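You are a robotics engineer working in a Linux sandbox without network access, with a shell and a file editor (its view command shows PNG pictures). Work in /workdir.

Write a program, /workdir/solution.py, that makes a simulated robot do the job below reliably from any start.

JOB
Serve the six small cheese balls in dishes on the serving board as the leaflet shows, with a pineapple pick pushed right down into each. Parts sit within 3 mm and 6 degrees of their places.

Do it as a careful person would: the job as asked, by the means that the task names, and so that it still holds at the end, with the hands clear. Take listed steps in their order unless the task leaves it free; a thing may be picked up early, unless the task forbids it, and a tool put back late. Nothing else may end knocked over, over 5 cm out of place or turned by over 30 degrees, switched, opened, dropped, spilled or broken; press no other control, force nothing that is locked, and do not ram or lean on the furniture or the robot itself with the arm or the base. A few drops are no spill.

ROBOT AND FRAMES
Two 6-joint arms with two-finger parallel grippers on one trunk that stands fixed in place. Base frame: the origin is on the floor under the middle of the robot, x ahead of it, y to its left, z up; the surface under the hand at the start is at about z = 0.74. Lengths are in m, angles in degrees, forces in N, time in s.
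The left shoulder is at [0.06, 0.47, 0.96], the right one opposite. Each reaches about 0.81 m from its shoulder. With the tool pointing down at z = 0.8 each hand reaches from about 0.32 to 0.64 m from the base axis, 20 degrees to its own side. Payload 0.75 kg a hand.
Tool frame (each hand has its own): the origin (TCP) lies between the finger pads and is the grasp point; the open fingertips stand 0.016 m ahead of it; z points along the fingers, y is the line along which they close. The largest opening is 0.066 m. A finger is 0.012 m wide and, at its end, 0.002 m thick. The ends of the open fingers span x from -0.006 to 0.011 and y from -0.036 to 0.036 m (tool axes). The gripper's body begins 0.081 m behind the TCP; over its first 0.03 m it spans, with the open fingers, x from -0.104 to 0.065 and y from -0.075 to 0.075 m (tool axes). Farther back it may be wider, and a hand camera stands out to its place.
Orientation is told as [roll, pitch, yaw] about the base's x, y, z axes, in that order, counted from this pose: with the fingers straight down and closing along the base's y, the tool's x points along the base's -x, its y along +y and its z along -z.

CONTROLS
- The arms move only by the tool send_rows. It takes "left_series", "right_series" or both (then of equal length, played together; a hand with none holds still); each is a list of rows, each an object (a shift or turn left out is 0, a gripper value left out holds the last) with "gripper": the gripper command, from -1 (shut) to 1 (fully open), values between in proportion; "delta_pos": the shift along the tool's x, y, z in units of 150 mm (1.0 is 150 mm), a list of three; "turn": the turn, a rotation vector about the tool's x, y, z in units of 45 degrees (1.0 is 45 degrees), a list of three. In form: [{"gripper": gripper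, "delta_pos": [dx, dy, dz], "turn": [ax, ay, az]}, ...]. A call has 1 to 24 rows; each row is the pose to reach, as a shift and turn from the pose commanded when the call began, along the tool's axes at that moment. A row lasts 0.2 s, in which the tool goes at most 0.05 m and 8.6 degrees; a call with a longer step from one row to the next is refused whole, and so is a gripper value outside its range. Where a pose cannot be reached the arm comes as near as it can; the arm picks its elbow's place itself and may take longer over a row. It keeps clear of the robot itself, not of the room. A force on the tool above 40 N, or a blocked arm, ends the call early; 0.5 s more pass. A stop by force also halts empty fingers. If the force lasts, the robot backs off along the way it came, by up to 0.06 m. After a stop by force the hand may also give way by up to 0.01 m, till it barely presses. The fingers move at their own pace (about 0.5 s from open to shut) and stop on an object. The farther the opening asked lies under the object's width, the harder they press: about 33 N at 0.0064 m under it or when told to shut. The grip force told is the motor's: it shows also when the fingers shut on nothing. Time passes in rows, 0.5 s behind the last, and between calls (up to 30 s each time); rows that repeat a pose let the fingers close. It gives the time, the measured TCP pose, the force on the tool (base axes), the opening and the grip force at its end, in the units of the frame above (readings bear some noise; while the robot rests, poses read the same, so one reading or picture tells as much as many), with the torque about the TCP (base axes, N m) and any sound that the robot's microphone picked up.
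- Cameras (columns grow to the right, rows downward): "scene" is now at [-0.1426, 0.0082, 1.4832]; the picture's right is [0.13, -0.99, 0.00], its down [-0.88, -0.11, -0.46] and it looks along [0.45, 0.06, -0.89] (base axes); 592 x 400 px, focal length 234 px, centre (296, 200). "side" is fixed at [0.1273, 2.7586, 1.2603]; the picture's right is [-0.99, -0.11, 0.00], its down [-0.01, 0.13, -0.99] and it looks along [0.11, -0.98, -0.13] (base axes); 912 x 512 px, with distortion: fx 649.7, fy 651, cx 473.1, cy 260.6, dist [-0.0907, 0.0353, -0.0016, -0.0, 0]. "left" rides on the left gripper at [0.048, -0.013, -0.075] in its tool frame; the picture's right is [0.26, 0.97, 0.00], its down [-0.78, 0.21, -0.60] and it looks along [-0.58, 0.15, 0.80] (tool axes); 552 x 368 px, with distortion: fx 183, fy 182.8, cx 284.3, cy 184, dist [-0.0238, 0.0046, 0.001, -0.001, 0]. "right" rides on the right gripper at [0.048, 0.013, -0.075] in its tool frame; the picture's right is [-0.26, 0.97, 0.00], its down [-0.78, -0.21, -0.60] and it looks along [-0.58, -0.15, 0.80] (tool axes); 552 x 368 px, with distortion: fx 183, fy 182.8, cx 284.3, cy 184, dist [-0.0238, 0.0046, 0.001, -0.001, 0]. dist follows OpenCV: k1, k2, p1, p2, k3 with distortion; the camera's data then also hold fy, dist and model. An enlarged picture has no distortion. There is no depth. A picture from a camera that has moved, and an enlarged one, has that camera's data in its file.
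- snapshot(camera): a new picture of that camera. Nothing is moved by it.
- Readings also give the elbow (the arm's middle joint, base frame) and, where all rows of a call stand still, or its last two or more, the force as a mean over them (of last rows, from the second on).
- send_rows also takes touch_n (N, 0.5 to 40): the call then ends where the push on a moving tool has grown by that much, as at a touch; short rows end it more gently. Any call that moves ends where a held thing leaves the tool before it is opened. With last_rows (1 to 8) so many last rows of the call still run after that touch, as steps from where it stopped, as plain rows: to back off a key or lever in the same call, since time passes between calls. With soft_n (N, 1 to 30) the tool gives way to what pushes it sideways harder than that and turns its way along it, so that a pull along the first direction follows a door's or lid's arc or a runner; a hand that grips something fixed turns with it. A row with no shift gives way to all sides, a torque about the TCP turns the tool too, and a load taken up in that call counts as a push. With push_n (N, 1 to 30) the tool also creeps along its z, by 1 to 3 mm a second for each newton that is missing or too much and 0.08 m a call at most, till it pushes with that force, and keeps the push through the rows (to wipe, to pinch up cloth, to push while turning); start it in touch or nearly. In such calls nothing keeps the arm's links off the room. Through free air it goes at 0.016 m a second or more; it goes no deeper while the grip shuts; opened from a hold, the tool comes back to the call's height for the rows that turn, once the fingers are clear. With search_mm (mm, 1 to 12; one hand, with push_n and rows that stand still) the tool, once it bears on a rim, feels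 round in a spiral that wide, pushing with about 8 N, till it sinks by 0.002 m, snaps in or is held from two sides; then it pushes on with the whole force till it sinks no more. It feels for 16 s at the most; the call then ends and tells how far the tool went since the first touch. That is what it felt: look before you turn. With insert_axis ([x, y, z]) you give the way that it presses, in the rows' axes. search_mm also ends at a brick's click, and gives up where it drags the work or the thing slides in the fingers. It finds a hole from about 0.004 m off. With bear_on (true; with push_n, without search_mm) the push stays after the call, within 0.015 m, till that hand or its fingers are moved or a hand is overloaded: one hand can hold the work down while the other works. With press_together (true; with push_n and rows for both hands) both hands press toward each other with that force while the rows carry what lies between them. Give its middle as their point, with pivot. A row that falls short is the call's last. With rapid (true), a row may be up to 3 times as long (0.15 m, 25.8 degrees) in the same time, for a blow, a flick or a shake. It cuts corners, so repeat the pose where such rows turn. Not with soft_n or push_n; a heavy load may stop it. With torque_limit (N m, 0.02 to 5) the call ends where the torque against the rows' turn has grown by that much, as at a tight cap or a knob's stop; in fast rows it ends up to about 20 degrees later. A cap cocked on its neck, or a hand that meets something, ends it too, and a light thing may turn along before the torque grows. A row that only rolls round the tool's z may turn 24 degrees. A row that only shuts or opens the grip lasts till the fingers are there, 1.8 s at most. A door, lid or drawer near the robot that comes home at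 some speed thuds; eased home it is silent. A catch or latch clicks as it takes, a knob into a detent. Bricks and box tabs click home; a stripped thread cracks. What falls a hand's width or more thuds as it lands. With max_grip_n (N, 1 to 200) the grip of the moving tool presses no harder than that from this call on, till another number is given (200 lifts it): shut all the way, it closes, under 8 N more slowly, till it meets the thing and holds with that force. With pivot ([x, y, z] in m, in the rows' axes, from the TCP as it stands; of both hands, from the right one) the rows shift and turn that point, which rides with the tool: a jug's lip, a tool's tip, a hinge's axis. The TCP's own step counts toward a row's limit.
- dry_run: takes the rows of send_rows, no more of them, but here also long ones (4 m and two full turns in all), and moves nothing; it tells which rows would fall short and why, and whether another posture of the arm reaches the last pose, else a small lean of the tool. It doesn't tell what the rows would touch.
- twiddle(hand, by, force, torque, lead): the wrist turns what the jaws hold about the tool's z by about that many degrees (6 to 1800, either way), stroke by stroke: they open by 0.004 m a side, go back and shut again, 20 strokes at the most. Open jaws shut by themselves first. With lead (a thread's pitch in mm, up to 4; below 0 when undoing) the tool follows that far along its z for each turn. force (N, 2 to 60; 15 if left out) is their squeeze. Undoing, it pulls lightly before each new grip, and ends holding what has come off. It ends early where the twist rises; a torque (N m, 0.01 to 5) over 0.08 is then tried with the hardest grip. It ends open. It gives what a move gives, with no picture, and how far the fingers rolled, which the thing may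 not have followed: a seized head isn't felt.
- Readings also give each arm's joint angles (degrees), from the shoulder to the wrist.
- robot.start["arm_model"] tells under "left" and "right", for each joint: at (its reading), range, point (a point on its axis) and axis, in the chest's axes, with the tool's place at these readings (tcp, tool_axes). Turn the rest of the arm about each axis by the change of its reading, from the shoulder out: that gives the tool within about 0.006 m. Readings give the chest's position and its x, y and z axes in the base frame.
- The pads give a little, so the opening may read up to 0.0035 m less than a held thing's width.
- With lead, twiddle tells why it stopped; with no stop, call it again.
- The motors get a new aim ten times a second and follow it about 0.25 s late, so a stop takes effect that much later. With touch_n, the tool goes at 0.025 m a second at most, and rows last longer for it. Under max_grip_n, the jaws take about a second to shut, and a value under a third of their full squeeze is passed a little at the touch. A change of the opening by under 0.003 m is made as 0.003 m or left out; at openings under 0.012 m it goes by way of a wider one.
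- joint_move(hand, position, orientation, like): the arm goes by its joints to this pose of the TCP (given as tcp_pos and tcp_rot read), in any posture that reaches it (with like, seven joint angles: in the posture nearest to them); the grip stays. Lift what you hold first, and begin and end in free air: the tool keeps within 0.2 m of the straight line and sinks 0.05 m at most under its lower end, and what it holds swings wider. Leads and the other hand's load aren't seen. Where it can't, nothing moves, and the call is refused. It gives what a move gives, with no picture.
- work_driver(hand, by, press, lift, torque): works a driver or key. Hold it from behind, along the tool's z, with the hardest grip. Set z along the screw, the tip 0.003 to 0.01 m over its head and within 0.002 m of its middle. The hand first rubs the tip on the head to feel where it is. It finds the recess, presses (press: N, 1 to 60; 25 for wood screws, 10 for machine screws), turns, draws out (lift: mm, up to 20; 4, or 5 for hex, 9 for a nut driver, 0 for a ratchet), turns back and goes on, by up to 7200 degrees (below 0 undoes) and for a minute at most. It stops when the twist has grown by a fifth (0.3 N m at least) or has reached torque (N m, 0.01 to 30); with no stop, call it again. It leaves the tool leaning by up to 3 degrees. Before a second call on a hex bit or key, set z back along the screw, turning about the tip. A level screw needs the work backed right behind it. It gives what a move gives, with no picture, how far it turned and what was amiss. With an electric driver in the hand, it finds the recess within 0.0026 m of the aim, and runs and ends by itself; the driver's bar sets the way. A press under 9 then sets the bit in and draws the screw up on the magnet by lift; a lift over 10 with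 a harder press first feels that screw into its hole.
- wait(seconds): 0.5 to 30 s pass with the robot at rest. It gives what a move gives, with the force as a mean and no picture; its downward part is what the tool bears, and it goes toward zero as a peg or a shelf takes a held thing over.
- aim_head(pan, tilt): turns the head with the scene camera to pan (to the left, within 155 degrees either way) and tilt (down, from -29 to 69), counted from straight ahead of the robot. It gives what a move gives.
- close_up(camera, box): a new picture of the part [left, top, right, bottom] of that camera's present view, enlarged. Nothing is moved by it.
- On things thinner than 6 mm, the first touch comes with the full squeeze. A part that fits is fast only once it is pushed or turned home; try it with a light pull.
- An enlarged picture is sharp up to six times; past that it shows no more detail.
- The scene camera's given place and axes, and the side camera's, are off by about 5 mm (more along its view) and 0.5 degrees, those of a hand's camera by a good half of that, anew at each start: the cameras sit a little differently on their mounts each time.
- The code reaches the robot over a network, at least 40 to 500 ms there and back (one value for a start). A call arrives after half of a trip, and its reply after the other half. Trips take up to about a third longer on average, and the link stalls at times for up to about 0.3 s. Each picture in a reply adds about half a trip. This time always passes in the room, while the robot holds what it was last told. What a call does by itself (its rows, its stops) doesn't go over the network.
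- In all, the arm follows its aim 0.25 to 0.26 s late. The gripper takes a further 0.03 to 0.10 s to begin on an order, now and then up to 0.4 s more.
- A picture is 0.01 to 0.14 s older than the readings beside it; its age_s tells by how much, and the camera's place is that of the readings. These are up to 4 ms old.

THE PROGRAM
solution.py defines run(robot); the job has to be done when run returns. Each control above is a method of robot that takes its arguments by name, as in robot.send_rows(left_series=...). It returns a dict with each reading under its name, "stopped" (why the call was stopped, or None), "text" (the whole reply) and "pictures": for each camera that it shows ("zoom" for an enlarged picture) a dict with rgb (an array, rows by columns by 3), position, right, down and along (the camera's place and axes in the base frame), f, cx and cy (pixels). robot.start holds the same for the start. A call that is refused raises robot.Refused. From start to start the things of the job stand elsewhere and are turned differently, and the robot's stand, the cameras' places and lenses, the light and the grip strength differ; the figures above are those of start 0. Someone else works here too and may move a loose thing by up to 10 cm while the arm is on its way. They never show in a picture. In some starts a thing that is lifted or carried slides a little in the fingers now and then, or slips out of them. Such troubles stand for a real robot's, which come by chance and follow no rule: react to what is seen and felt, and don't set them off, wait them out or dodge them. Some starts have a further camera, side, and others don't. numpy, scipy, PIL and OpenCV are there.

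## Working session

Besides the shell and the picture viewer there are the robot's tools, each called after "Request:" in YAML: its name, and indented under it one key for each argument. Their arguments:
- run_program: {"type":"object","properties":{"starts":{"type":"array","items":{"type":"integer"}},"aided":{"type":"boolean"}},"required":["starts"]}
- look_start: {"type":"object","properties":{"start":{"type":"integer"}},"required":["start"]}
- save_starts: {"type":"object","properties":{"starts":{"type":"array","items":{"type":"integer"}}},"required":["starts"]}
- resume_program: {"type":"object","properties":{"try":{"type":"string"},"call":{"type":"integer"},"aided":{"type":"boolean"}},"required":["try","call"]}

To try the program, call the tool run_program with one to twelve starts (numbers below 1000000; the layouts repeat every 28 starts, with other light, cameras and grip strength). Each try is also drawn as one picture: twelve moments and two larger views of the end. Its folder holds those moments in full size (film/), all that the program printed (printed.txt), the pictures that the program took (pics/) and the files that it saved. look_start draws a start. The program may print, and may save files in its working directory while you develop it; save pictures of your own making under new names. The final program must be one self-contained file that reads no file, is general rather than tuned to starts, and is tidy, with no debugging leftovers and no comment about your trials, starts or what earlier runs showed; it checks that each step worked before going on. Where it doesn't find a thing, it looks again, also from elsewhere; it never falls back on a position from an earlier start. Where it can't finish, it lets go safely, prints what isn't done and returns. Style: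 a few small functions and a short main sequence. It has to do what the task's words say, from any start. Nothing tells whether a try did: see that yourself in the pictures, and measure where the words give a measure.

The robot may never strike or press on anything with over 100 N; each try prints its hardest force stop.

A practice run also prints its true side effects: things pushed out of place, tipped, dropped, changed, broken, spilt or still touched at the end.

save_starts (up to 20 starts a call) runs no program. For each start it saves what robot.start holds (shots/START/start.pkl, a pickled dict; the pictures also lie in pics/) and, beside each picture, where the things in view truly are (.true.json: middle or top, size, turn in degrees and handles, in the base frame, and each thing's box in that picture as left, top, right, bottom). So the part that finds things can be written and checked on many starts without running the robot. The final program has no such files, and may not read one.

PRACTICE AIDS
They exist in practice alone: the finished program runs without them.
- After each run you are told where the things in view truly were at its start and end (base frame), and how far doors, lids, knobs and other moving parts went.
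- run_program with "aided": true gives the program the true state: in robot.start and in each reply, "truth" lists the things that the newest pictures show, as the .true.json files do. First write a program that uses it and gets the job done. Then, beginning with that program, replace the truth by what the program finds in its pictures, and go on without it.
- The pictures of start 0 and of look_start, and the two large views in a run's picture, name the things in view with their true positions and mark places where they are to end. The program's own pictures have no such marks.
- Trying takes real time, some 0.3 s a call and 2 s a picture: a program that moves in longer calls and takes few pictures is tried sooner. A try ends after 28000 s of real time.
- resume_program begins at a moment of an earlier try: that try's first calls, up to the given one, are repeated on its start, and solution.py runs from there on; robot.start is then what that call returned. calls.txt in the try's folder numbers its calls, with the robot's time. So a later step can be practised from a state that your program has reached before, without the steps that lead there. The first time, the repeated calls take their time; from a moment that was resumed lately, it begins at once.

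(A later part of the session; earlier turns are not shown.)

```bash
cd /workdir; sed -n 1,420p dev/main.py
```

```text
"""Serves six cheese balls in dishes on the board and pushes a pineapple pick into each.

Everything is found by fitting known outlines to the edges in a picture. The head camera tells roughly where
things are; the hand cameras, calibrated on the board, measure each part, its seat and the result from close by.
Lengths are in metres and angles in radians; a hand's place is the point between the ends of its fingers.
"""
import copy
from collections import Counter, namedtuple
from contextlib import suppress

import cv2
import numpy as np
from scipy.optimize import least_squares
from scipy.spatial.transform import Rotation
from scipy.stats import qmc

X, Y, Z = LEVEL = np.eye(3)
DEGREE = np.pi / 180
FALLEN = 18 * DEGREE  # the tilt from which a part no longer stands
norm = np.linalg.norm


class Trouble(Exception):
    """A step did not work; it is tried again after a fresh look."""


# ---------------------------------------------------------------- geometry

def turn(vector):
    return Rotation.from_rotvec(vector).as_matrix()


def turn_of(matrix):
    return Rotation.from_matrix(matrix).as_rotvec()


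def euler(order, *angles):
    return Rotation.from_euler(order, np.stack(np.broadcast_arrays(*angles), -1)).as_matrix()


def heading(axes):
    return np.arctan2(axes[1, 0], axes[0, 0])


def tilt(axes):
    return np.arccos(np.clip(axes[2, 2], -1, 1))


def tipping(up, most=np.pi):
    """The shortest turn that takes the vertical toward this direction, by at most that angle."""
    hinge = np.cross(Z, up)
    sine = norm(hinge, axis=-1, keepdims=True)
    return turn(hinge / (sine + 1e-12) * np.minimum(np.arctan2(sine, up[..., 2:]), most))


def twist(axes, others):
    """The smallest turn about the vertical that makes these axes square with the others."""
    return (heading(others) - heading(axes) + np.pi / 4) % (np.pi / 2) - np.pi / 4


def fall(axes, least=FALLEN):
    """The turn by which these axes have tipped over; none if it is less than that."""
    return tipping(axes[:, 2]) if tilt(axes) > least else LEVEL


def lattice(*values):
    return np.stack(np.meshgrid(*values, indexing="ij"), -1).reshape(-1, len(values)).astype(float)


def ring(radius, centre):
    angle = np.linspace(0, 2 * np.pi, 72, endpoint=False)
    return centre + radius * np.c_[np.cos(angle), np.sin(angle), 0 * angle]


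def sphere(radius, count=900):
    height, angle = np.linspace(-1, 1, count), 2.39996 * np.arange(count)
    wide = np.sqrt(1 - height**2)
    return radius * np.c_[wide * np.cos(angle), wide * np.sin(angle), height]


# ---------------------------------------------------------------- the things

# A convex cloud of points; the colour direction in which its inside exceeds its surround; the height from which
# its outline counts; whether it is food, which stands out by its hue and hides the food behind it.
Piece = namedtuple("Piece", "cloud tint above food", defaults=[(0, 0, 0), -1.0, False])
Fit = namedtuple("Fit", "place axes quality", defaults=[1.0])

TABLE, BOARD_TOP = 0.740, 0.758
SEATS = lattice([-0.078, 0, 0.078], [-0.038, 0.038], [0])
RECESS = Piece(ring(0.0213, 0))
EDGE = -0.0009 * Z  # the board's edges are rounded
SLAB = Piece(np.r_[lattice(np.linspace(-0.125, 0.125, 26), [-0.08, 0.08], [0]),
                   lattice([-0.125, 0.125], np.linspace(-0.08, 0.08, 17), [0])] + EDGE)
HANDLE = Piece(np.r_[lattice([0.125], [-0.0175, 0.0175], [0]), ring(0.0175, 0.1675 * X)] + EDGE)
LEAFLET = Piece(lattice([0], [-0.21, 0.21], [0, 0.305]) @ turn(20 * DEGREE * Y).T, (0, 0, 1))
RIM = Piece(np.r_[ring(0.0278, 0), ring(0.0278, -0.0012 * Z)], (0, 0, 1))
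COAT, HOLE = Piece(sphere(0.0185), above=-0.01, food=True), Piece(ring(0.0043, 0.0175 * Z), (0, 0, 1))
CHERRY_UP = 0.0167
CHERRY = Piece(sphere(0.0088) * [1, 1, 0.94] + CHERRY_UP * Z, (0.3, -1, 0), food=True)
CUBE = Piece((lattice([-0.0079, 0.0079], [-0.0079, 0.0079], [-0.0063, 0.0063])[:, None]
              + sphere(0.0011, 40)).reshape(-1, 3), (0.3, 1, -1), food=True)

# loose, seated: the height of a part's middle (of a dish: its rim; of a pick: its cube) where it is kept and where it
# belongs. foot, top: its extent below and above that. bite: how far the fingers reach past it. entry: a height over
# the seat at which the part is still free. travel: the fingertips' height on the way.
Kind = namedtuple("Kind", "layer shape width opening release squeeze bite loose seated foot top entry travel")
DISH = Kind(0, [RIM], width=0.055, opening=0.066, release=0.066, squeeze=8, bite=0.009,
            loose=0.758, seated=0.769, foot=0.018, top=0.0, entry=0.012, travel=0.805)
BALL = Kind(1, [COAT, HOLE], width=0.037, opening=0.048, release=0.041, squeeze=4, bite=0.003,
            loose=0.761, seated=0.774, foot=0.015, top=0.018, entry=0.008, travel=0.825)
PICK = Kind(2, [CHERRY, CUBE], width=0.018, opening=0.034, release=0.034, squeeze=15, bite=0.003,
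            loose=0.768, seated=0.7985, foot=0.023, top=0.038, entry=0.022, travel=0.875)
RIM_UP, CUBE_UP = DISH.seated - BOARD_TOP, 0.0242  # over the board; over the middle of the ball
SPIKED = PICK._replace(shape=[CHERRY, CUBE, Piece(COAT.cloud - CUBE_UP * Z, above=-0.034, food=True)], seated=0.7992)
LAYERS = [DISH, BALL, PICK]
STEPS = [("dish", DISH, range(6)), ("pecan ball", BALL, (0, 3)), ("chive ball", BALL, (2, 5)),
         ("paprika ball", BALL, (1, 4)), ("pick", PICK, range(6))]
Part = namedtuple("Part", "name kind place axes quality", defaults=[1.0])


def board_shape(dished=(), dishes=SEATS):
    """The board with its empty recesses and with the rims of the dishes on the other seats."""
    seats = [Piece(RIM.cloud + dishes[k] + RIM_UP * Z, RIM.tint) if k in dished else Piece(RECESS.cloud + seat)
             for k, seat in enumerate(SEATS)]
    return [SLAB, HANDLE] + seats


def about_face(fit):
    return fit._replace(axes=fit.axes * [-1, -1, 1])


def body(kind, place, axes=LEVEL):
    """Points round all of a part."""
    base = ring(kind.width / 4, -0.7 * kind.foot * Z)
    return place + np.vstack([piece.cloud for piece in kind.shape] + [base]) @ axes.T


def home_of(kind, stack):
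    """Where a part belongs on a measured stack: between the middles of the recess and the dish."""
    base = stack[0].place[2] - BOARD_TOP if kind is DISH else stack[1].place[2] - DISH.seated
    return np.r_[np.mean([fit.place[:2] for fit in stack[:2]], axis=0), base + kind.seated]


def fingers(width, length):
    ends = np.array([[-0.00485, 0, 0], [0.00485, 0, 0], [0.00485, 0.0026, 0], [-0.00485, 0.0026, 0]])
    slopes = np.array([[-0.343, 0.09, -1], [0.157, 0.09, -1], [0.225, 0.358, -1], [-0.343, 0.358, -1]])
    cloud = np.r_[ends, ends + length * slopes] + width / 2 * Y
    return [Piece(cloud * [1, side, 1], (-1, 0, 0), -0.026) for side in (1, -1)]


# ---------------------------------------------------------------- seeing

SCATTER = 2 * qmc.Halton(8, scramble=False).random(12000) - 1
FAINT = 0.02


class View:
    """An undistorted picture with its camera, and a mask of where nothing stands in the way."""

    def __init__(self, picture):
        self.rgb = picture["rgb"].astype(np.float32)
        self.eye = np.array(picture["position"])
        self.axes = np.array([picture[key] for key in ("right", "down", "along")]).T
        self.f, self.centre = picture["f"], np.array([picture["cx"], picture["cy"]]) - 0.5
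        self.clear = np.zeros(self.rgb.shape[:2], np.float32)
        self.clear[3:-3, 3:-3] = 1
        self.slopes = {}

    def depth(self, points):
        return (points - self.eye) @ self.axes[:, 2]

    def pixels(self, points):
        local = (points - self.eye) @ self.axes
        return self.centre + self.f * local[..., :2] / np.maximum(local[..., 2:], 0.001)

    def at_height(self, point, height):
        """The point at that height which shows where this one does."""
        return self.eye + (point - self.eye) * (height - self.eye[2]) / (point[2] - self.eye[2])

    def box(self, points):
        """The part of the picture, in its own proportions, that holds these points."""
        pixels, size = self.pixels(points), np.array(self.rgb.shape[1::-1])
        half = size / 2 * np.clip((np.ptp(pixels, axis=0) / size).max(), 0.2, 1)
        middle = np.clip((pixels.min(0) + pixels.max(0)) / 2, half, size - half)
        return np.r_[middle - half, middle + half].tolist()

    def hull(self, points):
        points = points[self.depth(points) > 0.005]
        if len(points) < 3:
            return points
        return points[cv2.convexHull(self.pixels(points).astype(np.float32), returnPoints=False)[:, 0]]

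    def without(self, clouds, margin=0.002, solid=True):
        """The same view with these bodies, or just their outlines, masked out."""
        view = copy.copy(self)
        view.clear = self.clear.copy()
        for corners in map(self.hull, clouds):
            if len(corners) > 2:
                polygon = self.pixels(corners).astype(np.int32)
                if solid:
                    cv2.fillConvexPoly(view.clear, polygon, 0)
                cv2.polylines(view.clear, [polygon], True, 0, int(2 * margin * self.f / self.depth(corners).max()) + 1)
        return view

    def suited_to(self, piece):
        """For food, the same view with much of light and shade taken out."""
        view = copy.copy(self)
        if piece.food:
            view.rgb = (self.rgb + 15) * (120 / (self.rgb.mean(2, keepdims=True) + 15))**0.6
            view.slopes = self.slopes.setdefault("unshaded", {})
        return view

    def trace(self, shape, place, axes, count):
        """About count points along the shape's outlines, with their tangents and tints."""
        loops = [(self.hull(place + piece.cloud @ axes.T), piece) for piece in shape]
        loops = [(np.r_[loop, loop[:1]], piece) for loop, piece in loops if len(loop) > 2]
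        runs = [np.r_[0, norm(np.diff(loop, axis=0), axis=1).cumsum()] for loop, _ in loops]
        if not runs:
            raise Trouble("the camera looks elsewhere")
        spacing, rows = sum(run[-1] for run in runs) / count, []
        ranges = [norm(place + axes @ piece.cloud.mean(0) - self.eye) for _, piece in loops]
        for (loop, piece), run, far in zip(loops, runs, ranges):
            marks = np.linspace(0, run[-1], 2 * max(int(run[-1] / spacing), 8) + 1)
            points = np.array([np.interp(marks, run, values) for values in loop.T]).T
            middles, tangents = points[1::2], 0.05 * np.diff(points[::2], axis=0)
            row = np.c_[middles, tangents, np.tile(piece.tint, (len(middles), 1))]
            shown = (middles - place) @ axes[:, 2] > piece.above
            for (other, cover), near in zip(loops, ranges):
                if piece.food and cover.food and near < far:
                    front = self.pixels(other).astype(np.float32)
                    shown &= [cv2.pointPolygonTest(front, pixel, False) < 0 for pixel in self.pixels(middles).tolist()]
            rows.append(row[shown])
        return np.split(np.vstack(rows), 3, axis=1)

    def normals(self, points, tangents):
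        pixels = self.pixels(points)
        ahead = self.pixels(points + tangents) - pixels
        return pixels, ahead[..., ::-1] * [1, -1] / (norm(ahead, axis=-1, keepdims=True) + 1e-9)

    def contrast(self, pixels, normals, tints, blur):
        """The squared colour slope across an outline (none if it runs against the tint) and along it."""
        if blur not in self.slopes:
            soft = cv2.GaussianBlur(self.rgb, (0, 0), blur)
            scale = blur / 8 / (cv2.GaussianBlur(self.rgb.mean(2), (0, 0), 3 * blur + 3) + 15)[..., None]
            self.slopes[blur] = [cv2.Sobel(soft, cv2.CV_32F, *order) * scale for order in ((1, 0), (0, 1))]
        right, down = (sample(slope, pixels) for slope in self.slopes[blur])
        nx, ny = np.split(normals.astype(np.float32), 2, axis=-1)
        across, along = right * nx + down * ny, right * ny - down * nx
        return (across**2).sum(-1) * ((across * tints).sum(-1) <= 0), (along**2).sum(-1)

    def support(self, points, tangents, tints, blur):
        """How well the picture's edges follow an outline: about 1 if fully, about 0 by chance."""
        pixels, normals = self.normals(points, tangents)
        across, along = self.contrast(pixels, normals, tints, blur)
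        seen = sample(self.clear, pixels)
        votes = seen * (across - along) / (across + along + FAINT**2)
        return votes.sum(-1) / (0.8 * seen.sum(-1) + 0.2 * seen.shape[-1])


def sample(image, pixels):
    at = pixels.astype(np.float32).reshape(-1, pixels.shape[-2], 2)
    return cv2.remap(image, at, None, cv2.INTER_LINEAR).reshape(pixels.shape[:-1] + image.shape[2:])


def leeway(*shifts, turns=()):
    """The ways in which a pose may be off, each as far as it can: rows of a shift and a rotation vector."""
    return np.array([np.r_[shift, 0, 0, 0] for shift in shifts] + [np.r_[0, 0, 0, vector] for vector in turns])


def swings(lever, vectors):
    """The leeway of turning about a point from which the lever leads to the pose."""
    return np.array([np.r_[np.cross(vector, lever), vector] for vector in vectors])


def sway(view, points, middle, spread):
    """How far each way of the spread moves the points in the picture."""
    moved = points + 1e-3 * (spread[:, None, :3] + np.cross(spread[:, None, 3:], points - middle))
    return 1e3 * (view.pixels(moved) - view.pixels(points))


def search(view, shape, guess, spread, grain, count):
    """Moves scattered round the guess, about a grain apart, with their scores: the best first."""
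    points, tangents, tints = view.trace(shape, guess.place, guess.axes, count)
    scale = view.f / max(norm(guess.place - view.eye), view.depth(guess.place))
    extents = np.median(norm(sway(view, points, guess.place, spread), axis=-1), axis=1) / (grain * scale)
    tries = int(np.prod(np.maximum(2 * extents, 1))) + 30
    moves = np.r_[np.zeros((1, 6)), SCATTER[:tries, np.argsort(np.argsort(-extents))] @ spread]
    places, turns = guess.place + moves[:, :3], turn(moves[:, 3:])
    back = turns.transpose(0, 2, 1)
    scores = view.support((points - guess.place) @ back + places[:, None], tangents @ back, tints,
                          max(round(1.2 * grain * scale) / 2, 1.0))
    order = np.argsort(-scores)
    return moves[order], scores[order], max(1.5 * grain * scale, 3)


def refine(view, shape, guess, spread, move, reach):
    """Draws the moved outline onto the nearest edges, in ever narrower windows."""
    weights = np.linalg.lstsq(spread.T, move, rcond=None)[0]
    for window in np.geomspace(reach, 1.5, 6):
        place = guess.place + move[:3]
        points, tangents, tints = view.trace(shape, place, turn(move[3:]) @ guess.axes, 100 + 30 * len(shape))
        pixels, normals = view.normals(points, tangents)
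        offsets = np.linspace(-2 * window, 2 * window, 25)
        across, along = view.contrast(pixels[:, None] + offsets[:, None] * normals[:, None], normals[:, None],
                                      tints[:, None], 1.0)
        edge = np.maximum(across - along, 0)
        peak = (edge * np.exp(-(offsets / window)**2)).argmax(1)
        near = edge * np.exp(-0.5 * (offsets - offsets[peak, None])**2)
        misses = near @ offsets / (near.sum(1) + 1e-12)
        trust = sample(view.clear, pixels) * near.max(1) / (near.max(1) + FAINT**2)
        slopes = (sway(view, points, place, spread) * normals).sum(-1)
        change = np.zeros(len(spread))
        for _ in range(4):
            weighted = slopes * trust / (1 + (2.5 * (misses - change @ slopes) / window)**2)**2
            change = np.linalg.solve(weighted @ slopes.T + 16 * np.eye(len(spread)), weighted @ misses - 16 * weights)
        weights = weights + change
        move = weights @ spread
    place, axes = guess.place + move[:3], turn(move[3:]) @ guess.axes
    return Fit(place, axes, view.support(*view.trace(shape, place, axes, 200), 1.0))


def locate(view, shape, guess, spread, grain=0.0007, keep=4):
    view = view.suited_to(shape[0])
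    moves, _, reach = search(view, shape, guess, spread, grain, 80)
    return max((refine(view, shape, guess, spread, move, reach) for move in moves[:keep]), key=lambda fit: fit.quality)


def locate_turned(view, shape, guess, shifts, turns):
    """Takes a turn against the guess for real only if it fits clearly better."""
    plain = locate(view, shape, guess, leeway(*shifts))
    turned = locate(view, shape, plain, leeway(*np.multiply(shifts, 0.7), turns=turns), 0.001)
    return turned if turned.quality > plain.quality + 0.03 else plain


def lying_pick(view, cherry, depth, sag):
    """The likeliest pose of a fallen pick whose cherry shows at that place, give or take a depth and a slope."""
    fits = []
    for axes in euler("ZY", np.arange(0, 360, 30) * DEGREE, np.pi / 2):
        lever, ray = -CHERRY_UP * axes[:, 2], (cherry - view.eye) / norm(cherry - view.eye)
        spread = np.r_[leeway(0.003 * X, 0.003 * Y, depth * ray),
                       swings(lever, [20 * DEGREE * Z, sag * axes[:, 1], sag * axes[:, 2]])]
        fits.append(locate(view, PICK.shape, Fit(cherry + lever, axes), spread, 0.0012, 1))
    return max(fits, key=lambda fit: fit.quality)


def ball_axes(view, centre, before=LEVEL):
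    """How a ball lies, by its grey hole; if that does not show though the top does, it faces away."""
    toward = (view.eye - centre) / norm(view.eye - centre)
    ups = np.array([up for up in sphere(1, 4000) if up @ toward > 0.35])
    disc = np.r_[HOLE.cloud[::3] * [0.7, 0.7, 1], HOLE.cloud[::6] * [0.3, 0.3, 1]]
    logs = np.log(sample(view.rgb, view.pixels(centre + disc @ tipping(ups).transpose(0, 2, 1))) + 20)
    grey = np.sort(logs[..., 2] - logs[..., :2].max(-1))[:, :len(disc) // 2].mean(1)
    grey += 0.12 * (ups[:, 2] > np.cos(FALLEN)) - np.median(grey)
    shown = grey.max() > 0.36
    if not sample(view.clear, view.pixels(centre + disc)).all() or not shown and tilt(before) > FALLEN:
        return before
    return fall(tipping(ups[grey.argmax()] if shown else -toward, 80 * DEGREE))


def spot(view, piece, height, least):
    """All places on the table where the piece shows at that height, the clearest first."""
    view, fits = view.suited_to(piece), []
    spread, grain = leeway(0.021 * X, 0.021 * Y), 0.0015 if piece is CHERRY else 0.002
    cells = lattice(np.arange(0.16, 0.9, 0.036), np.arange(-0.594, 0.6, 0.036), [height])
    for place in cells[(sample(view.clear, view.pixels(cells)) > 0) & (view.depth(cells) > 0.05)]:
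        moves, scores, reach = search(view, [piece], Fit(place, LEVEL), spread, grain, 24)
        if scores[0] > 0.7 * least:
            fits.append(refine(view, [piece], Fit(place, LEVEL), spread, moves[0], reach))
    return distinct([fit for fit in fits if fit.quality > least], 0.9 * np.ptp(piece.cloud[:, 0]))


def distinct(fits, apart):
    kept = []
    for fit in sorted(fits, key=lambda fit: -fit.quality):
        if all(norm(fit.place - other.place) > apart for other in kept):
            kept.append(fit)
    return kept


def colours(view, centre, radius):
    """The logarithms of the colours that a round body shows."""
    disc = np.vstack([ring(share * radius, 0) for share in (0.25, 0.45, 0.65)]) @ view.axes.T
    return np.log(sample(view.rgb, view.pixels(centre + disc)) + 5)


def name_of(view, kind, fit):
    """What the colours at a pose say it is; None if it is no part of that kind."""
    logs = colours(view, fit.place + (kind is PICK) * CHERRY_UP * fit.axes[:, 2], kind.width / 2)
    red, green, blue = np.median(logs, axis=0)
    if kind is DISH:
        return "dish" if red - blue < 0.5 and green > 4 else None
    if kind is PICK:
        return "pick" if red - green > 0.7 else None
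    if red - green < -0.05 and green - blue > 0.3:
        return "chive ball"
    if red - green > 0.75:
        return "paprika ball"
    return "pecan ball" if red - blue > 0.35 and logs[:, 1].std() > 0.15 else None


def handle_vote(view, board):
    """Above nil if the picture shows the handle at the board's head rather than at its foot."""
    sides = lattice(np.linspace(0.13, 0.17, 15), [-0.0175, 0.0175], [0]) @ board.axes.T
    tangents = np.tile(1e-4 * board.axes[:, 0], (len(sides), 1))
    head, foot = (view.support(board.place + way * sides, tangents, 0 * tangents, 1.5) for way in (1, -1))
    return head - foot


def find_board(view, dished):
    """Tries the board round the clearest recesses and dishes, at every heading."""
    seeds = spot(view, RECESS, BOARD_TOP, 0.6)[:5]
    if dished:
        seeds += [Fit(fit.place * [1, 1, 0] + BOARD_TOP * Z, LEVEL) for fit in spot(view, RIM, DISH.seated, 0.4)[:8]]
    shape, best = board_shape(dished), Fit(None, None, 0.0)
    for seed in seeds:
        for seat in SEATS:
            shifted = [piece._replace(cloud=piece.cloud - seat) for piece in shape]
            fit = locate(view, shifted, seed, leeway(0.002 * X, 0.002 * Y, turns=[np.pi * Z]), 0.002, 1)
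            if fit.quality > best.quality:
                best = Fit(fit.place - fit.axes @ seat, fit.axes, fit.quality)
```

```bash
cd /workdir; sed -n 420,860p dev/main.py
```

```text
                best = Fit(fit.place - fit.axes @ seat, fit.axes, fit.quality)
    return best


# ---------------------------------------------------------------- the arms

SHOULDERS = {"left": np.array([0.06, 0.47, 0.96]), "right": np.array([0.06, -0.47, 0.96])}
UPPER, FORE, HAND, TIP = np.hypot(0.3, 0.06), 0.3, 0.2, np.array([0.002, 0, 0.017])
DOWN, WRIST_TO_TOOL = np.diag([-1.0, 1, -1]), np.array([[0, 0, 1.0], [0, 1, 0], [-1, 0, 0]])
# How far each joint stays off its aim under a unit load, when it has turned backward and forward.
LAGS = DEGREE * np.array([[0.17, 1.77, 0.70, 0.17, 0.25, 0.14], [-0.18, 0.28, 0.07, -0.16, -0.12, -0.15]])
SAG = LAGS.mean(0)
GIVE = DEGREE * np.array([0.25, 0.33, 0.3, 0.6, 0.6, 0.6])  # how far each joint yields to one newton metre
ERROR_SIZES = np.r_[DEGREE * np.array([1, 1, 1, 3, 3, 3, 0.5, 0.5, 0.5]), 0.015, 0.015, 0.005]


def attitude(yaw, lean):
    """The hand's axes with the fingers leaning out of the vertical toward yaw."""
    return euler("ZY", yaw, -lean) @ DOWN


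def forward(q):
    """The TCP, from the shoulder, and the hand's axes at these joint angles."""
    upper, fore = euler("ZY", q[0], q[1]), euler("ZY", q[0], q[1] + q[2])
    axes = fore @ euler("XYX", *q[3:]) @ WRIST_TO_TOOL
    return UPPER * upper[:, 0] + FORE * fore[:, 0] + HAND * axes[:, 2], axes


def burden(q):
    """The load on each joint."""
    fore = np.cos(q[1] + q[2])
    return np.array([1, np.cos(q[1]) + 0.55 * fore, 0.25 + fore, 1, 1, 1])


def arm_angles(place, point):
    """Swing, lift and elbow that bring a point, given in the forearm's frame, to a place."""
    (x, y, z), (ahead, aside, up) = place.T, point.T
    out, length = np.sqrt(np.maximum(x**2 + y**2 - aside**2, 1e-6)), np.hypot(ahead, up)
    bend = np.arccos(np.clip((out**2 + z**2 - UPPER**2 - length**2) / (2 * UPPER * length), -1, 1))
    lift = -np.arctan2(z, out) - np.arctan2(length * np.sin(bend), UPPER + length * np.cos(bend))
    return np.stack([np.arctan2(y, x) - np.arctan2(aside, out), lift, bend + np.arctan2(up, ahead)], -1)


def inverse(place, axes):
    q = arm_angles(place - HAND * axes[..., 2], FORE * X)
    wrist = np.swapaxes(euler("ZY", q[..., 0], q[..., 1] + q[..., 2]), -1, -2) @ axes @ WRIST_TO_TOOL.T
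    return np.concatenate([q, Rotation.from_matrix(wrist).as_euler("XYX")], -1)


class Arm:
    """One arm, moved by where its fingertips truly are, with its joints' sag and friction made up for."""

    def __init__(self, robot, side, on_snap):
        self.robot, self.side, self.shoulder, self.on_snap = robot, side, SHOULDERS[side], on_snap
        self.errors = np.zeros(12)  # joint offsets, turn of the camera, shift against the head camera
        self.aim, self.parked = None, False
        self.load = self.lean = self.source = None  # the held part in the hand's frame, its upright lean, its origin
        self.note(robot.start)
        self.lens = View(robot.start["pictures"][side])
        place, axes = forward(self.q)
        self.mount = axes.T @ (self.lens.eye - self.shoulder - place), axes.T @ self.lens.axes
        self.eye = self.mount[0] - TIP

    def pose(self, q, errors):
        place, axes = forward(q + errors[:6])
        return self.shoulder + errors[9:] + place + axes @ TIP, axes

    def camera(self, q, errors):
        place, axes = self.pose(q, errors)
        axes = axes @ turn(errors[6:9])
        return place + axes @ self.eye, axes @ self.mount[1]

    def joints(self, place, axes):
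        return inverse(place - axes @ TIP - self.shoulder - self.errors[9:], axes) - self.errors[:6]

    def settle(self, tcp, axes):
        self.q = inverse(tcp - self.shoulder, axes)
        self.place, self.axes = self.pose(self.q, self.errors)

    def note(self, reply):
        self.width = reply[self.side + "_grip_width"]
        self.settle(np.array(reply[self.side + "_tcp_pos"]),
                    euler("xyz", *np.radians(reply[self.side + "_tcp_rot"])) @ DOWN)

    def look(self, points=None, mask=True):
        """A picture, enlarged to these points, with the fingers masked out."""
        self.lens.eye, self.lens.axes = self.camera(self.q, self.errors)
        box = [0, 0, *self.lens.rgb.shape[1::-1]] if points is None else self.lens.box(points)
        view = View(self.robot.close_up(camera=self.side, box=box)["pictures"]["zoom"])
        axes = view.axes @ self.mount[1].T
        self.settle(view.eye - axes @ self.mount[0], axes)
        view.eye, view.axes = self.camera(self.q, self.errors)
        return view.without([self.place + piece.cloud @ self.axes.T for piece in fingers(self.width, 0.075) if mask])

    def send(self, aims, width=None, **options):
        place, axes = self.aim
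        moves = np.array([np.r_[axes.T @ (p - place) / 0.15, turn_of(axes.T @ a) / (45 * DEGREE)] for p, a in aims])
        shares = np.linspace(0, 1, int(norm(moves[0]) / 0.18) + 2)[1:-1]  # a long first row is split up
        rows = [{"delta_pos": move[:3], "turn": move[3:]} for move in np.r_[np.outer(shares, moves[0]), moves].tolist()]
        if width:
            rows[0]["gripper"] = min(width / 0.033 - 1, 1)
        reply = self.robot.send_rows(**{self.side + "_series": rows}, **options)
        self.note(reply)
        self.aim = aims[-1]
        if "snap" in (reply.get("heard") or ""):
            self.on_snap(self.place)
        if self.load and ("left the tool" in (reply["stopped"] or "") or self.width < self.load.kind.width - 0.005):
            self.load, reply["stopped"] = None, reply["stopped"] or "the part has slipped out"
        if reply["stopped"] or "out of reach" in reply["text"]:
            self.aim = forward(self.q - SAG * burden(self.q))
            raise Trouble(reply["stopped"] or "the hand cannot go there")

    def grip(self, width, **options):
        self.send([self.aim], width, **options)

    def let_go(self, width):
        self.load = None
        self.grip(width)
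        self.rise(self.place[2] + 0.045)

    def path(self, place, axes, count):
        """Joint angles along the straight line to a pose; the wrist's joints turn evenly, so it never locks."""
        t = np.linspace(0, 1, count + 1)[:, None]
        share, offsets = t * t * (3 - 2 * t), self.errors[:6]
        wrist = (self.q + offsets + share * (self.joints(place, axes) - self.q))[:, 3:]
        tips = FORE * X + euler("XYX", *wrist.T) @ WRIST_TO_TOOL @ (HAND * Z + TIP)
        places = self.place + share * (place - self.place) - self.shoulder - self.errors[9:]
        return np.c_[arm_angles(places, tips), wrist] - offsets

    def step(self, place, axes, pace=0.025):
        """One move, each joint aimed ahead by its lag."""
        attitudes = Rotation.from_matrix([forward(q)[1] for q in self.path(place, axes, 20)])
        spin = 20 * (attitudes[:-1].inv() * attitudes[1:]).magnitude().max()
        path = self.path(place, axes, int(max(1.5 * norm(place - self.place) / pace, spin / 0.09)) + 1)
        rates = np.diff(path, axis=0)
        moving = np.abs(rates).sum(0) > DEGREE * np.array([0.025, 0.03, 0.04, 0.1, 0.1, 0.1])
        lags = np.where(moving, np.where(rates > 0, LAGS[1], LAGS[0]), SAG)
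        rows = [*zip(path, np.r_[lags[:1], lags]), *[(path[-1], lags[-1])] * 2, (path[-1], SAG)]
        aims = [forward(q - lag * burden(q)) for q, lag in rows]
        self.parked = False
        for first in range(0, len(aims), 19):
            self.send(aims[first:first + 19])

    def press(self, place, axes, force):
        """Bears straight down at a pose with that force; aiming lower would also push sideways."""
        q = self.joints(place, axes)
        sinks = np.array([place[2] - self.pose(q + 1e-4 * unit, self.errors)[0][2] for unit in np.eye(6)]) / 1e-4
        lags = np.where(np.abs(sinks) > 0.03, np.where(sinks > 0, LAGS[1], LAGS[0]), SAG) * burden(q)
        self.send([forward(q - lags + GIVE * sinks * force * share) for share in (0.6, 0.7, 0.8, 0.9, 1, 1)])

    def go(self, place, axes, within=0.003, tries=4, pace=0.025):
        """Moves until the readings are within that distance of the place."""
        lead = np.zeros(3)
        for _ in range(tries):
            aligned = norm(turn_of(self.axes.T @ axes)) < DEGREE
            if aligned and norm((place - self.place) * [1, 1, 0.7]) < within:
                return
            self.step(place + lead, self.axes if aligned else axes, pace)
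            lead = np.clip(lead + 0.4 * (place - self.place), -0.003, 0.003)
        if norm(place - self.place) > 2 * within + 0.004:
            raise Trouble("the hand does not get there")

    def rise(self, height):
        if self.place[2] < height - 0.005:
            self.step(self.place + (height - self.place[2]) * Z, self.axes, pace=0.015)

    def travel(self, place, axes, height):
        """Up to the height, across, and down to the place."""
        if norm((place - self.place)[:2]) > 0.03:
            self.rise(height)
            self.step(np.r_[place[:2], max(height, place[2])], axes)
        self.go(place, axes, within=0.004)

    def park(self):
        if self.parked:
            return
        place = self.shoulder + [0.24, 0, 0.09]
        if self.aim is not None:
            self.rise(0.88)
            self.step(place, attitude(0, 0))
        self.note(self.robot.joint_move(hand=self.side, position=place.tolist(), orientation=[0, 0, 0],
                                        like=[0, -20, 0, 115, 0, 80, 0]))
        self.aim, self.parked = (place - self.shoulder, attitude(0, 0)), True

    def find_fingertips(self):
        """Learns where the camera sits against the fingers."""
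        shape = fingers(self.width, 0.03)
        around = self.place + lattice([-0.015, 0.015], [-0.055, 0.055], [-0.02, 0.01]) @ self.axes.T
        fit = locate(self.look(around, mask=False), shape, Fit(self.place, self.axes), leeway(*0.011 * LEVEL), 0.0012)
        if fit.quality > 0.6:
            self.eye = self.eye - self.axes.T @ (fit.place - self.place)
        return fit.quality > 0.6

    def learn(self, sightings, board):
        """Solves for the arm's errors from the board's poses in the camera's frame."""
        def misfit(scaled):
            rows = [scaled]
            for q, place, axes in sightings:
                eye, frame = self.camera(q, scaled * ERROR_SIZES)
                rows += [(eye + frame @ place - board.place) / 0.0007,
                         turn_of(frame @ axes @ board.axes.T) / (0.25 * DEGREE)]
            return np.concatenate(rows)
        result = least_squares(misfit, self.errors / ERROR_SIZES, loss="soft_l1", f_scale=2)
        self.errors = result.x * ERROR_SIZES
        self.place, self.axes = self.pose(self.q, self.errors)
        return np.abs(result.fun[12:]).reshape(-1, 6).max(1)


# ---------------------------------------------------------------- choosing postures

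LEANS, ALL_LEANS = DEGREE * np.arange(-50, 51, 5), DEGREE * np.arange(-130, 131, 10)
STEEP = -32 * DEGREE  # a pick held at a lean below this is only set into its ball, at any yaw, and then taken anew
LOWEST = DEGREE * np.array([-110, -170, 17, -135, 12, -160])
HIGHEST = DEGREE * np.array([110, -10, 158, 135, 115, 160])
EASY = DEGREE * np.array([10, 5, 28, 60, 15, 40])
GRIPPER = np.r_[lattice(np.linspace(-0.106, 0.063, 5), np.linspace(-0.075, 0.075, 7), [-0.098, -0.128]),
                lattice([-0.035, 0.035], [-0.035, 0.035], [-0.217]), lattice([0], [-0.04, 0.04], [0])]
ROBOT_FRONT, ROBOT_TOP = 0.183, 0.895
HOPELESS = 100
MOST_MOVES, MOST_TROUBLES = 90, 8  # in all; in a row
Move = namedtuple("Move", "cost arm part lean seat goal")


def barrier(margin, easy):
    """A cost that is nil while the margin is easy and hopeless once it is gone."""
    return 3 * np.clip(1 - margin / easy, 0, None)**2 + HOPELESS * (margin < 0)


class Job:
    def __init__(self, robot):
        self.robot, self.arms = robot, [Arm(robot, side, self.note_snap) for side in SHOULDERS]
        self.board = self.leaflet = self.lens = None
        self.handle_votes = 0.0
        self.layers = [0] * len(SEATS)  # how many parts are checked and done on each seat
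        self.dishes = SEATS.copy()  # where they stand on the board, within the play of their recesses
        self.parts = []  # the other parts as last seen, the surest first
        self.checks, self.absences, self.snapped = Counter(), Counter(), set()
        self.mistaken, self.vacated = [], []  # places where no part was after all; places that parts have left
        self.troubles, self.goal = 0, None
        self.chance = np.random.default_rng(0)

    def seat(self, index, kind):
        return (self.board.place + self.board.axes @ SEATS[index]) * [1, 1, 0] + kind.seated * Z

    def seat_under(self, place):
        return next((k for k in range(len(SEATS)) if norm((self.seat(k, DISH) - place)[:2]) < 0.012), None)

    def on_board(self, place):
        return np.all(np.abs((place - self.board.place) @ self.board.axes) < [0.13, 0.085, 1])

    def note_snap(self, place):
        self.snapped |= {self.seat_under(place)} - {None}

    def standing(self):
        """The kind and place of every part that is known to stand somewhere."""
        done = [(kind, self.seat(k, kind)) for k, count in enumerate(self.layers) for kind in LAYERS[:count]]
        return done + [(part.kind, part.place) for part in self.parts]

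    def strain(self, arm, places, axes):
        """How awkward these hand poses are for the joints, and how near they bring the gripper to anything."""
        q = arm.joints(places, axes)
        cost = barrier(np.minimum(q - LOWEST, HIGHEST - q), EASY).sum(1)
        points = places[:, None] + GRIPPER @ axes.transpose(0, 2, 1)
        front = np.maximum(points[:, :-2, 0] - arm.errors[9] - ROBOT_FRONT, points[:, :-2, 2] - ROBOT_TOP)
        ahead, aside, up = np.moveaxis((points - self.leaflet.place) @ self.leaflet.axes, -1, 0)
        leaflet = np.maximum(0.36 * up - ahead, np.abs(aside) - 0.21)
        cost += barrier(front.min(1), 0.015) + barrier(leaflet.min(1) + 0.01, 0.045)
        gaps = points[:, :-2, 2] - BOARD_TOP
        for kind, place in self.standing():
            near = norm(points[:, :-2, :2] - place[:2], axis=-1) < kind.width / 2 + 0.02
            gaps = np.where(near, np.minimum(gaps, points[:, :-2, 2] - place[2] - kind.top), gaps)
        return cost + barrier(gaps.min(1) - 0.004, 0.02)

    def crowding(self, kind, place, ends):
        """How near these fingertips, round a part at that place, come to other parts and to the board's side."""
        gaps = [norm((ends - other)[..., :2], axis=-1) - neighbour.width / 2
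                for neighbour, other in self.standing() if norm((other - place)[:2]) > 0.02]
        beside = (np.abs((ends - self.board.place) @ self.board.axes)[..., :2] - [0.125, 0.08]).max(-1)
        gap = np.min(gaps + [beside + self.on_board(place)], axis=(0, 2))
        return 8 * np.clip(1 - gap / 0.012, 0, 1)

    def postures(self, arm, kind, place, axes, leans=LEANS, putting=False):
        """For each lean that it has once the part is upright, the cost and the axes of the best hand to hold it."""
        outward = np.arctan2(*(place - arm.shoulder)[1::-1])
        lean, count = lattice(leans, np.arange(-18, 18)).T
        yaw = 10 * DEGREE * count + twist(turn(outward * Z), fall(axes).T @ axes)
        hands = fall(axes) @ attitude(outward + yaw, lean)
        tips = place + kind.bite * hands[..., 2]
        high = arm.joints(tips * [1, 1, 0] + kind.travel * Z, hands)
        cost = self.strain(arm, tips, hands) + barrier(np.minimum(high - LOWEST, HIGHEST - high), EASY / 2).sum(1)
        cost += HOPELESS * ((kind is PICK) & (count % 9 > 0) & ~(putting & (lean < STEEP)))
        cost += self.crowding(kind, place, tips[:, None] + kind.opening / 2 * hands[:, None, :, 1] * [[-1], [1]])
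        cost += barrier(0.3 - np.abs(hands[:, 2, 1]), 0.3) + 0.5 * yaw**2
        cost += ((np.arctan2(-hands[:, 2, 0], -hands[:, 2, 2]) / DEGREE - 22) / (12 if kind is PICK else 20))**2
        cost = (cost + self.chance.random(len(cost)) * min(self.troubles, 3)).reshape(len(leans), -1)
        return cost.min(1), hands.reshape(*cost.shape, 3, 3)[np.arange(len(leans)), cost.argmin(1)]

    def holder(self):
        return next((arm for arm in self.arms if arm.load), None)

    def moves(self, kind, parts, waiting):
        """For each waiting seat that can be served, the best move: straight there or by way of another seat."""
        holder, taken = self.holder(), {self.seat_under(part.place) for part in self.parts}
        free = [k for k, count in enumerate(self.layers) if count == kind.layer and k not in taken]
        staying = self.snapped | {k for k, layer in self.checks if layer == kind.layer}
        puts = {(arm, k): self.postures(arm, kind, self.seat(k, kind), self.board.axes, putting=True)[0]
                for arm in self.arms for k in set(free) | set(waiting)}
        if holder:
            takes = [(holder, holder.load, None, np.where(LEANS == holder.lean, 0, HOPELESS))]
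        else:
            takes = [(arm, part, self.seat_under(part.place), self.postures(arm, kind, part.place, part.axes)[0])
                     for arm in self.arms for part in parts]

        def options(goal):
            detours = {via: 2 + min((puts[arm, via] + puts[arm, goal]).min() for arm in self.arms)
                       for via in free if goal in free}
            for seat, further in {**detours, goal: 0}.items():
                for arm, part, origin, cost in takes:
                    if origin == seat or seat in free and origin not in staying:
                        costs = cost + puts[arm, seat] + further
                        yield Move(costs.min(), arm, part, LEANS[costs.argmin()], seat, goal)

        best = [min(options(goal), key=lambda move: move.cost, default=None) for goal in waiting]
        return sorted((move for move in best if move and move.cost < HOPELESS), key=lambda move: move.cost)

    def choose(self, kind, parts, waiting):
        """A fallen part goes first, to its easiest seat; then the seat that was begun, or else the hardest one."""
        fallen = [part for part in parts if tilt(part.axes) > FALLEN and not self.holder()]
        moves = self.moves(kind, fallen, waiting)[:1] if fallen else self.moves(kind, parts, waiting)
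        return next((move for move in moves if move.goal == self.goal), moves[-1] if moves else None)

    def shifts(self, part):
        """The ways to lay a part on a vacated place: cost, arm, lean, and the part's turn and place there."""
        kind, others = part.kind, [place for _, place in self.standing() if place is not part.place]
        for arm in self.arms:
            costs, hands = self.postures(arm, kind, part.place, part.axes, ALL_LEANS)
            for place in np.reshape(self.vacated, (-1, 3)) + kind.width / 2 * Z:
                if costs.min() < HOPELESS and all(norm((place - other)[:2]) > 0.06 for other in others):
                    for spin in turn(np.arange(0, 360, 30)[:, None] * DEGREE * Z):
                        laying = self.strain(arm, place[None], spin @ hands[None, costs.argmin()])[0]
                        if laying < HOPELESS:
                            onward = [self.postures(one, kind, place, spin @ part.axes)[0] for one in self.arms]
                            yield costs.min() + laying + np.min(onward), arm, ALL_LEANS[costs.argmin()], spin, place

    # ------------------------------------------------------------ finding things

    def park(self, but=None):
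        for arm in self.arms:
            if arm is not but:
                arm.park()

    def head_view(self, *points):
        return View(self.robot.close_up(camera="scene", box=self.lens.box(np.array(points)))["pictures"]["zoom"])

    def table_view(self, y):
        return self.head_view([0.19, y, TABLE], [0.84, y, TABLE])

    def hand_views(self):
        """Pictures from high up, of what the robot's own front hides from its head."""
        for x, y, lean in ((0.3, 0.3, -25), (0.33, 0.08, -10), (0.5, 0.25, 5)):
            for arm in self.arms:
                self.park(but=arm)
                place = np.array([x, y * np.sign(arm.shoulder[1]), 0.97])
                arm.travel(place, attitude(np.arctan2(*(place - arm.shoulder)[1::-1]) / 2, lean * DEGREE), 0.97)
                yield arm.look()

    def dished(self):
        return [k for k, count in enumerate(self.layers) if count]

    def find_board(self):
        self.park()
        for y in (0.03, 0.2, -0.15):
            view = self.table_view(y)
            fit = find_board(view, self.dished())
            if fit.quality > 0.4:
                ahead = fit.axes[:, 0] @ self.board.axes[:, 0] if self.board else handle_vote(view, fit)
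                self.board = fit if ahead > 0 else about_face(fit)
                return
        raise Trouble("the board is not found")

    def find_dishes(self):
        """Only the head sees all of the board's outline, and so can tell how the dishes stand in their recesses."""
        self.find_board()
        view = self.head_view(*self.board.place + ring(0.19, 0))
        view = view.without([body(kind, place) for kind, place in self.standing() if kind is not DISH])
        spread = leeway(0.004 * X, 0.004 * Y, 0.02 * (self.board.place - view.eye), turns=[2 * DEGREE * Z])
        dishes = [body(DISH, self.seat(k, DISH)) for k in self.dished()]
        board = locate(view.without(dishes, 0.003), [SLAB, HANDLE], self.board, spread)
        for k in self.dished():
            guess = Fit(board.place + board.axes @ SEATS[k] + RIM_UP * Z, LEVEL)
            fit = locate(view, DISH.shape, guess, leeway(0.004 * X, 0.004 * Y))
            self.dishes[k] = SEATS[k] + (min(fit.quality, board.quality) > 0.5) * (fit.place - guess.place) @ board.axes

    def poses(self, view, kind, fit):
        """The poses that a part which shows like that may have: on a seat, on the board, or where it is kept."""
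        raised = view.at_height(fit.place, kind.seated)
        if kind is not PICK:
            return [fit._replace(place=raised) if self.on_board(raised) else fit]
        cherry = view.at_height(fit.place + CHERRY_UP * Z, BOARD_TOP + PICK.width / 2)
        cherry = cherry if self.on_board(cherry) else view.at_height(cherry, TABLE + PICK.width / 2)
        lying = lying_pick(view, cherry, 0.001, DEGREE)
        standing = locate(view, PICK.shape, fit if self.seat_under(raised) is None else Fit(raised, LEVEL),
                          leeway(0.001 * X, 0.001 * Y, turns=[45 * DEGREE * Z]), 0.0005)
        return [standing, lying._replace(quality=lying.quality - 0.08)]

    def parts_in(self, view, kind):
        """The parts of a kind that show in a view and are not done yet."""
        def credit(fit):
            return fit.quality - 0.25 * sum(norm(fit.place - place) < 0.01 for place in self.mistaken)

        for seen in spot(view, kind.shape[0], kind.loose, (0.42, 0.58, 0.33)[kind.layer]):
            ahead, aside, _ = (seen.place - self.leaflet.place) @ self.leaflet.axes
            name, seat = name_of(view, kind, seen), self.seat_under(view.at_height(seen.place, kind.seated))
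            printed = ahead > 0 and abs(aside) < 0.22 + 0.2 * ahead
            if name and not printed and (seat is None or self.layers[seat] == kind.layer):
                fit = max(self.poses(view, kind, seen), key=credit)
                if (credit(fit) if seat is None else fit.quality) > 0.35:
                    yield Part(name, kind, fit.place, fit.axes, credit(fit))

    def knows(self, name):
        return self.holder() or any(part.name == name for part in self.parts)

    def survey(self, name, kind):
        """Finds the board and the parts afresh; if none shows, looks with the hands as well."""
        def add(view):
            for part in self.parts_in(view, kind):
                if all(norm((part.place - other.place)[:2]) > 0.028 for other in self.parts):
                    self.parts.append(part)
            self.parts.sort(key=lambda part: -part.quality)
            return self.knows(name)

        self.parts = []
        self.find_dishes()
        if not [add(self.table_view(y)) for y in (0.33, -0.28)][-1] and not any(map(add, self.hand_views())):
            self.mistaken = []
            raise Trouble(f"no {name} is found")

    # ------------------------------------------------------------ calibration

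    def sight_board(self, arm, yaw, lean, height):
        """Looks at the board from one attitude; gives the joint angles and the board's pose before the camera."""
```

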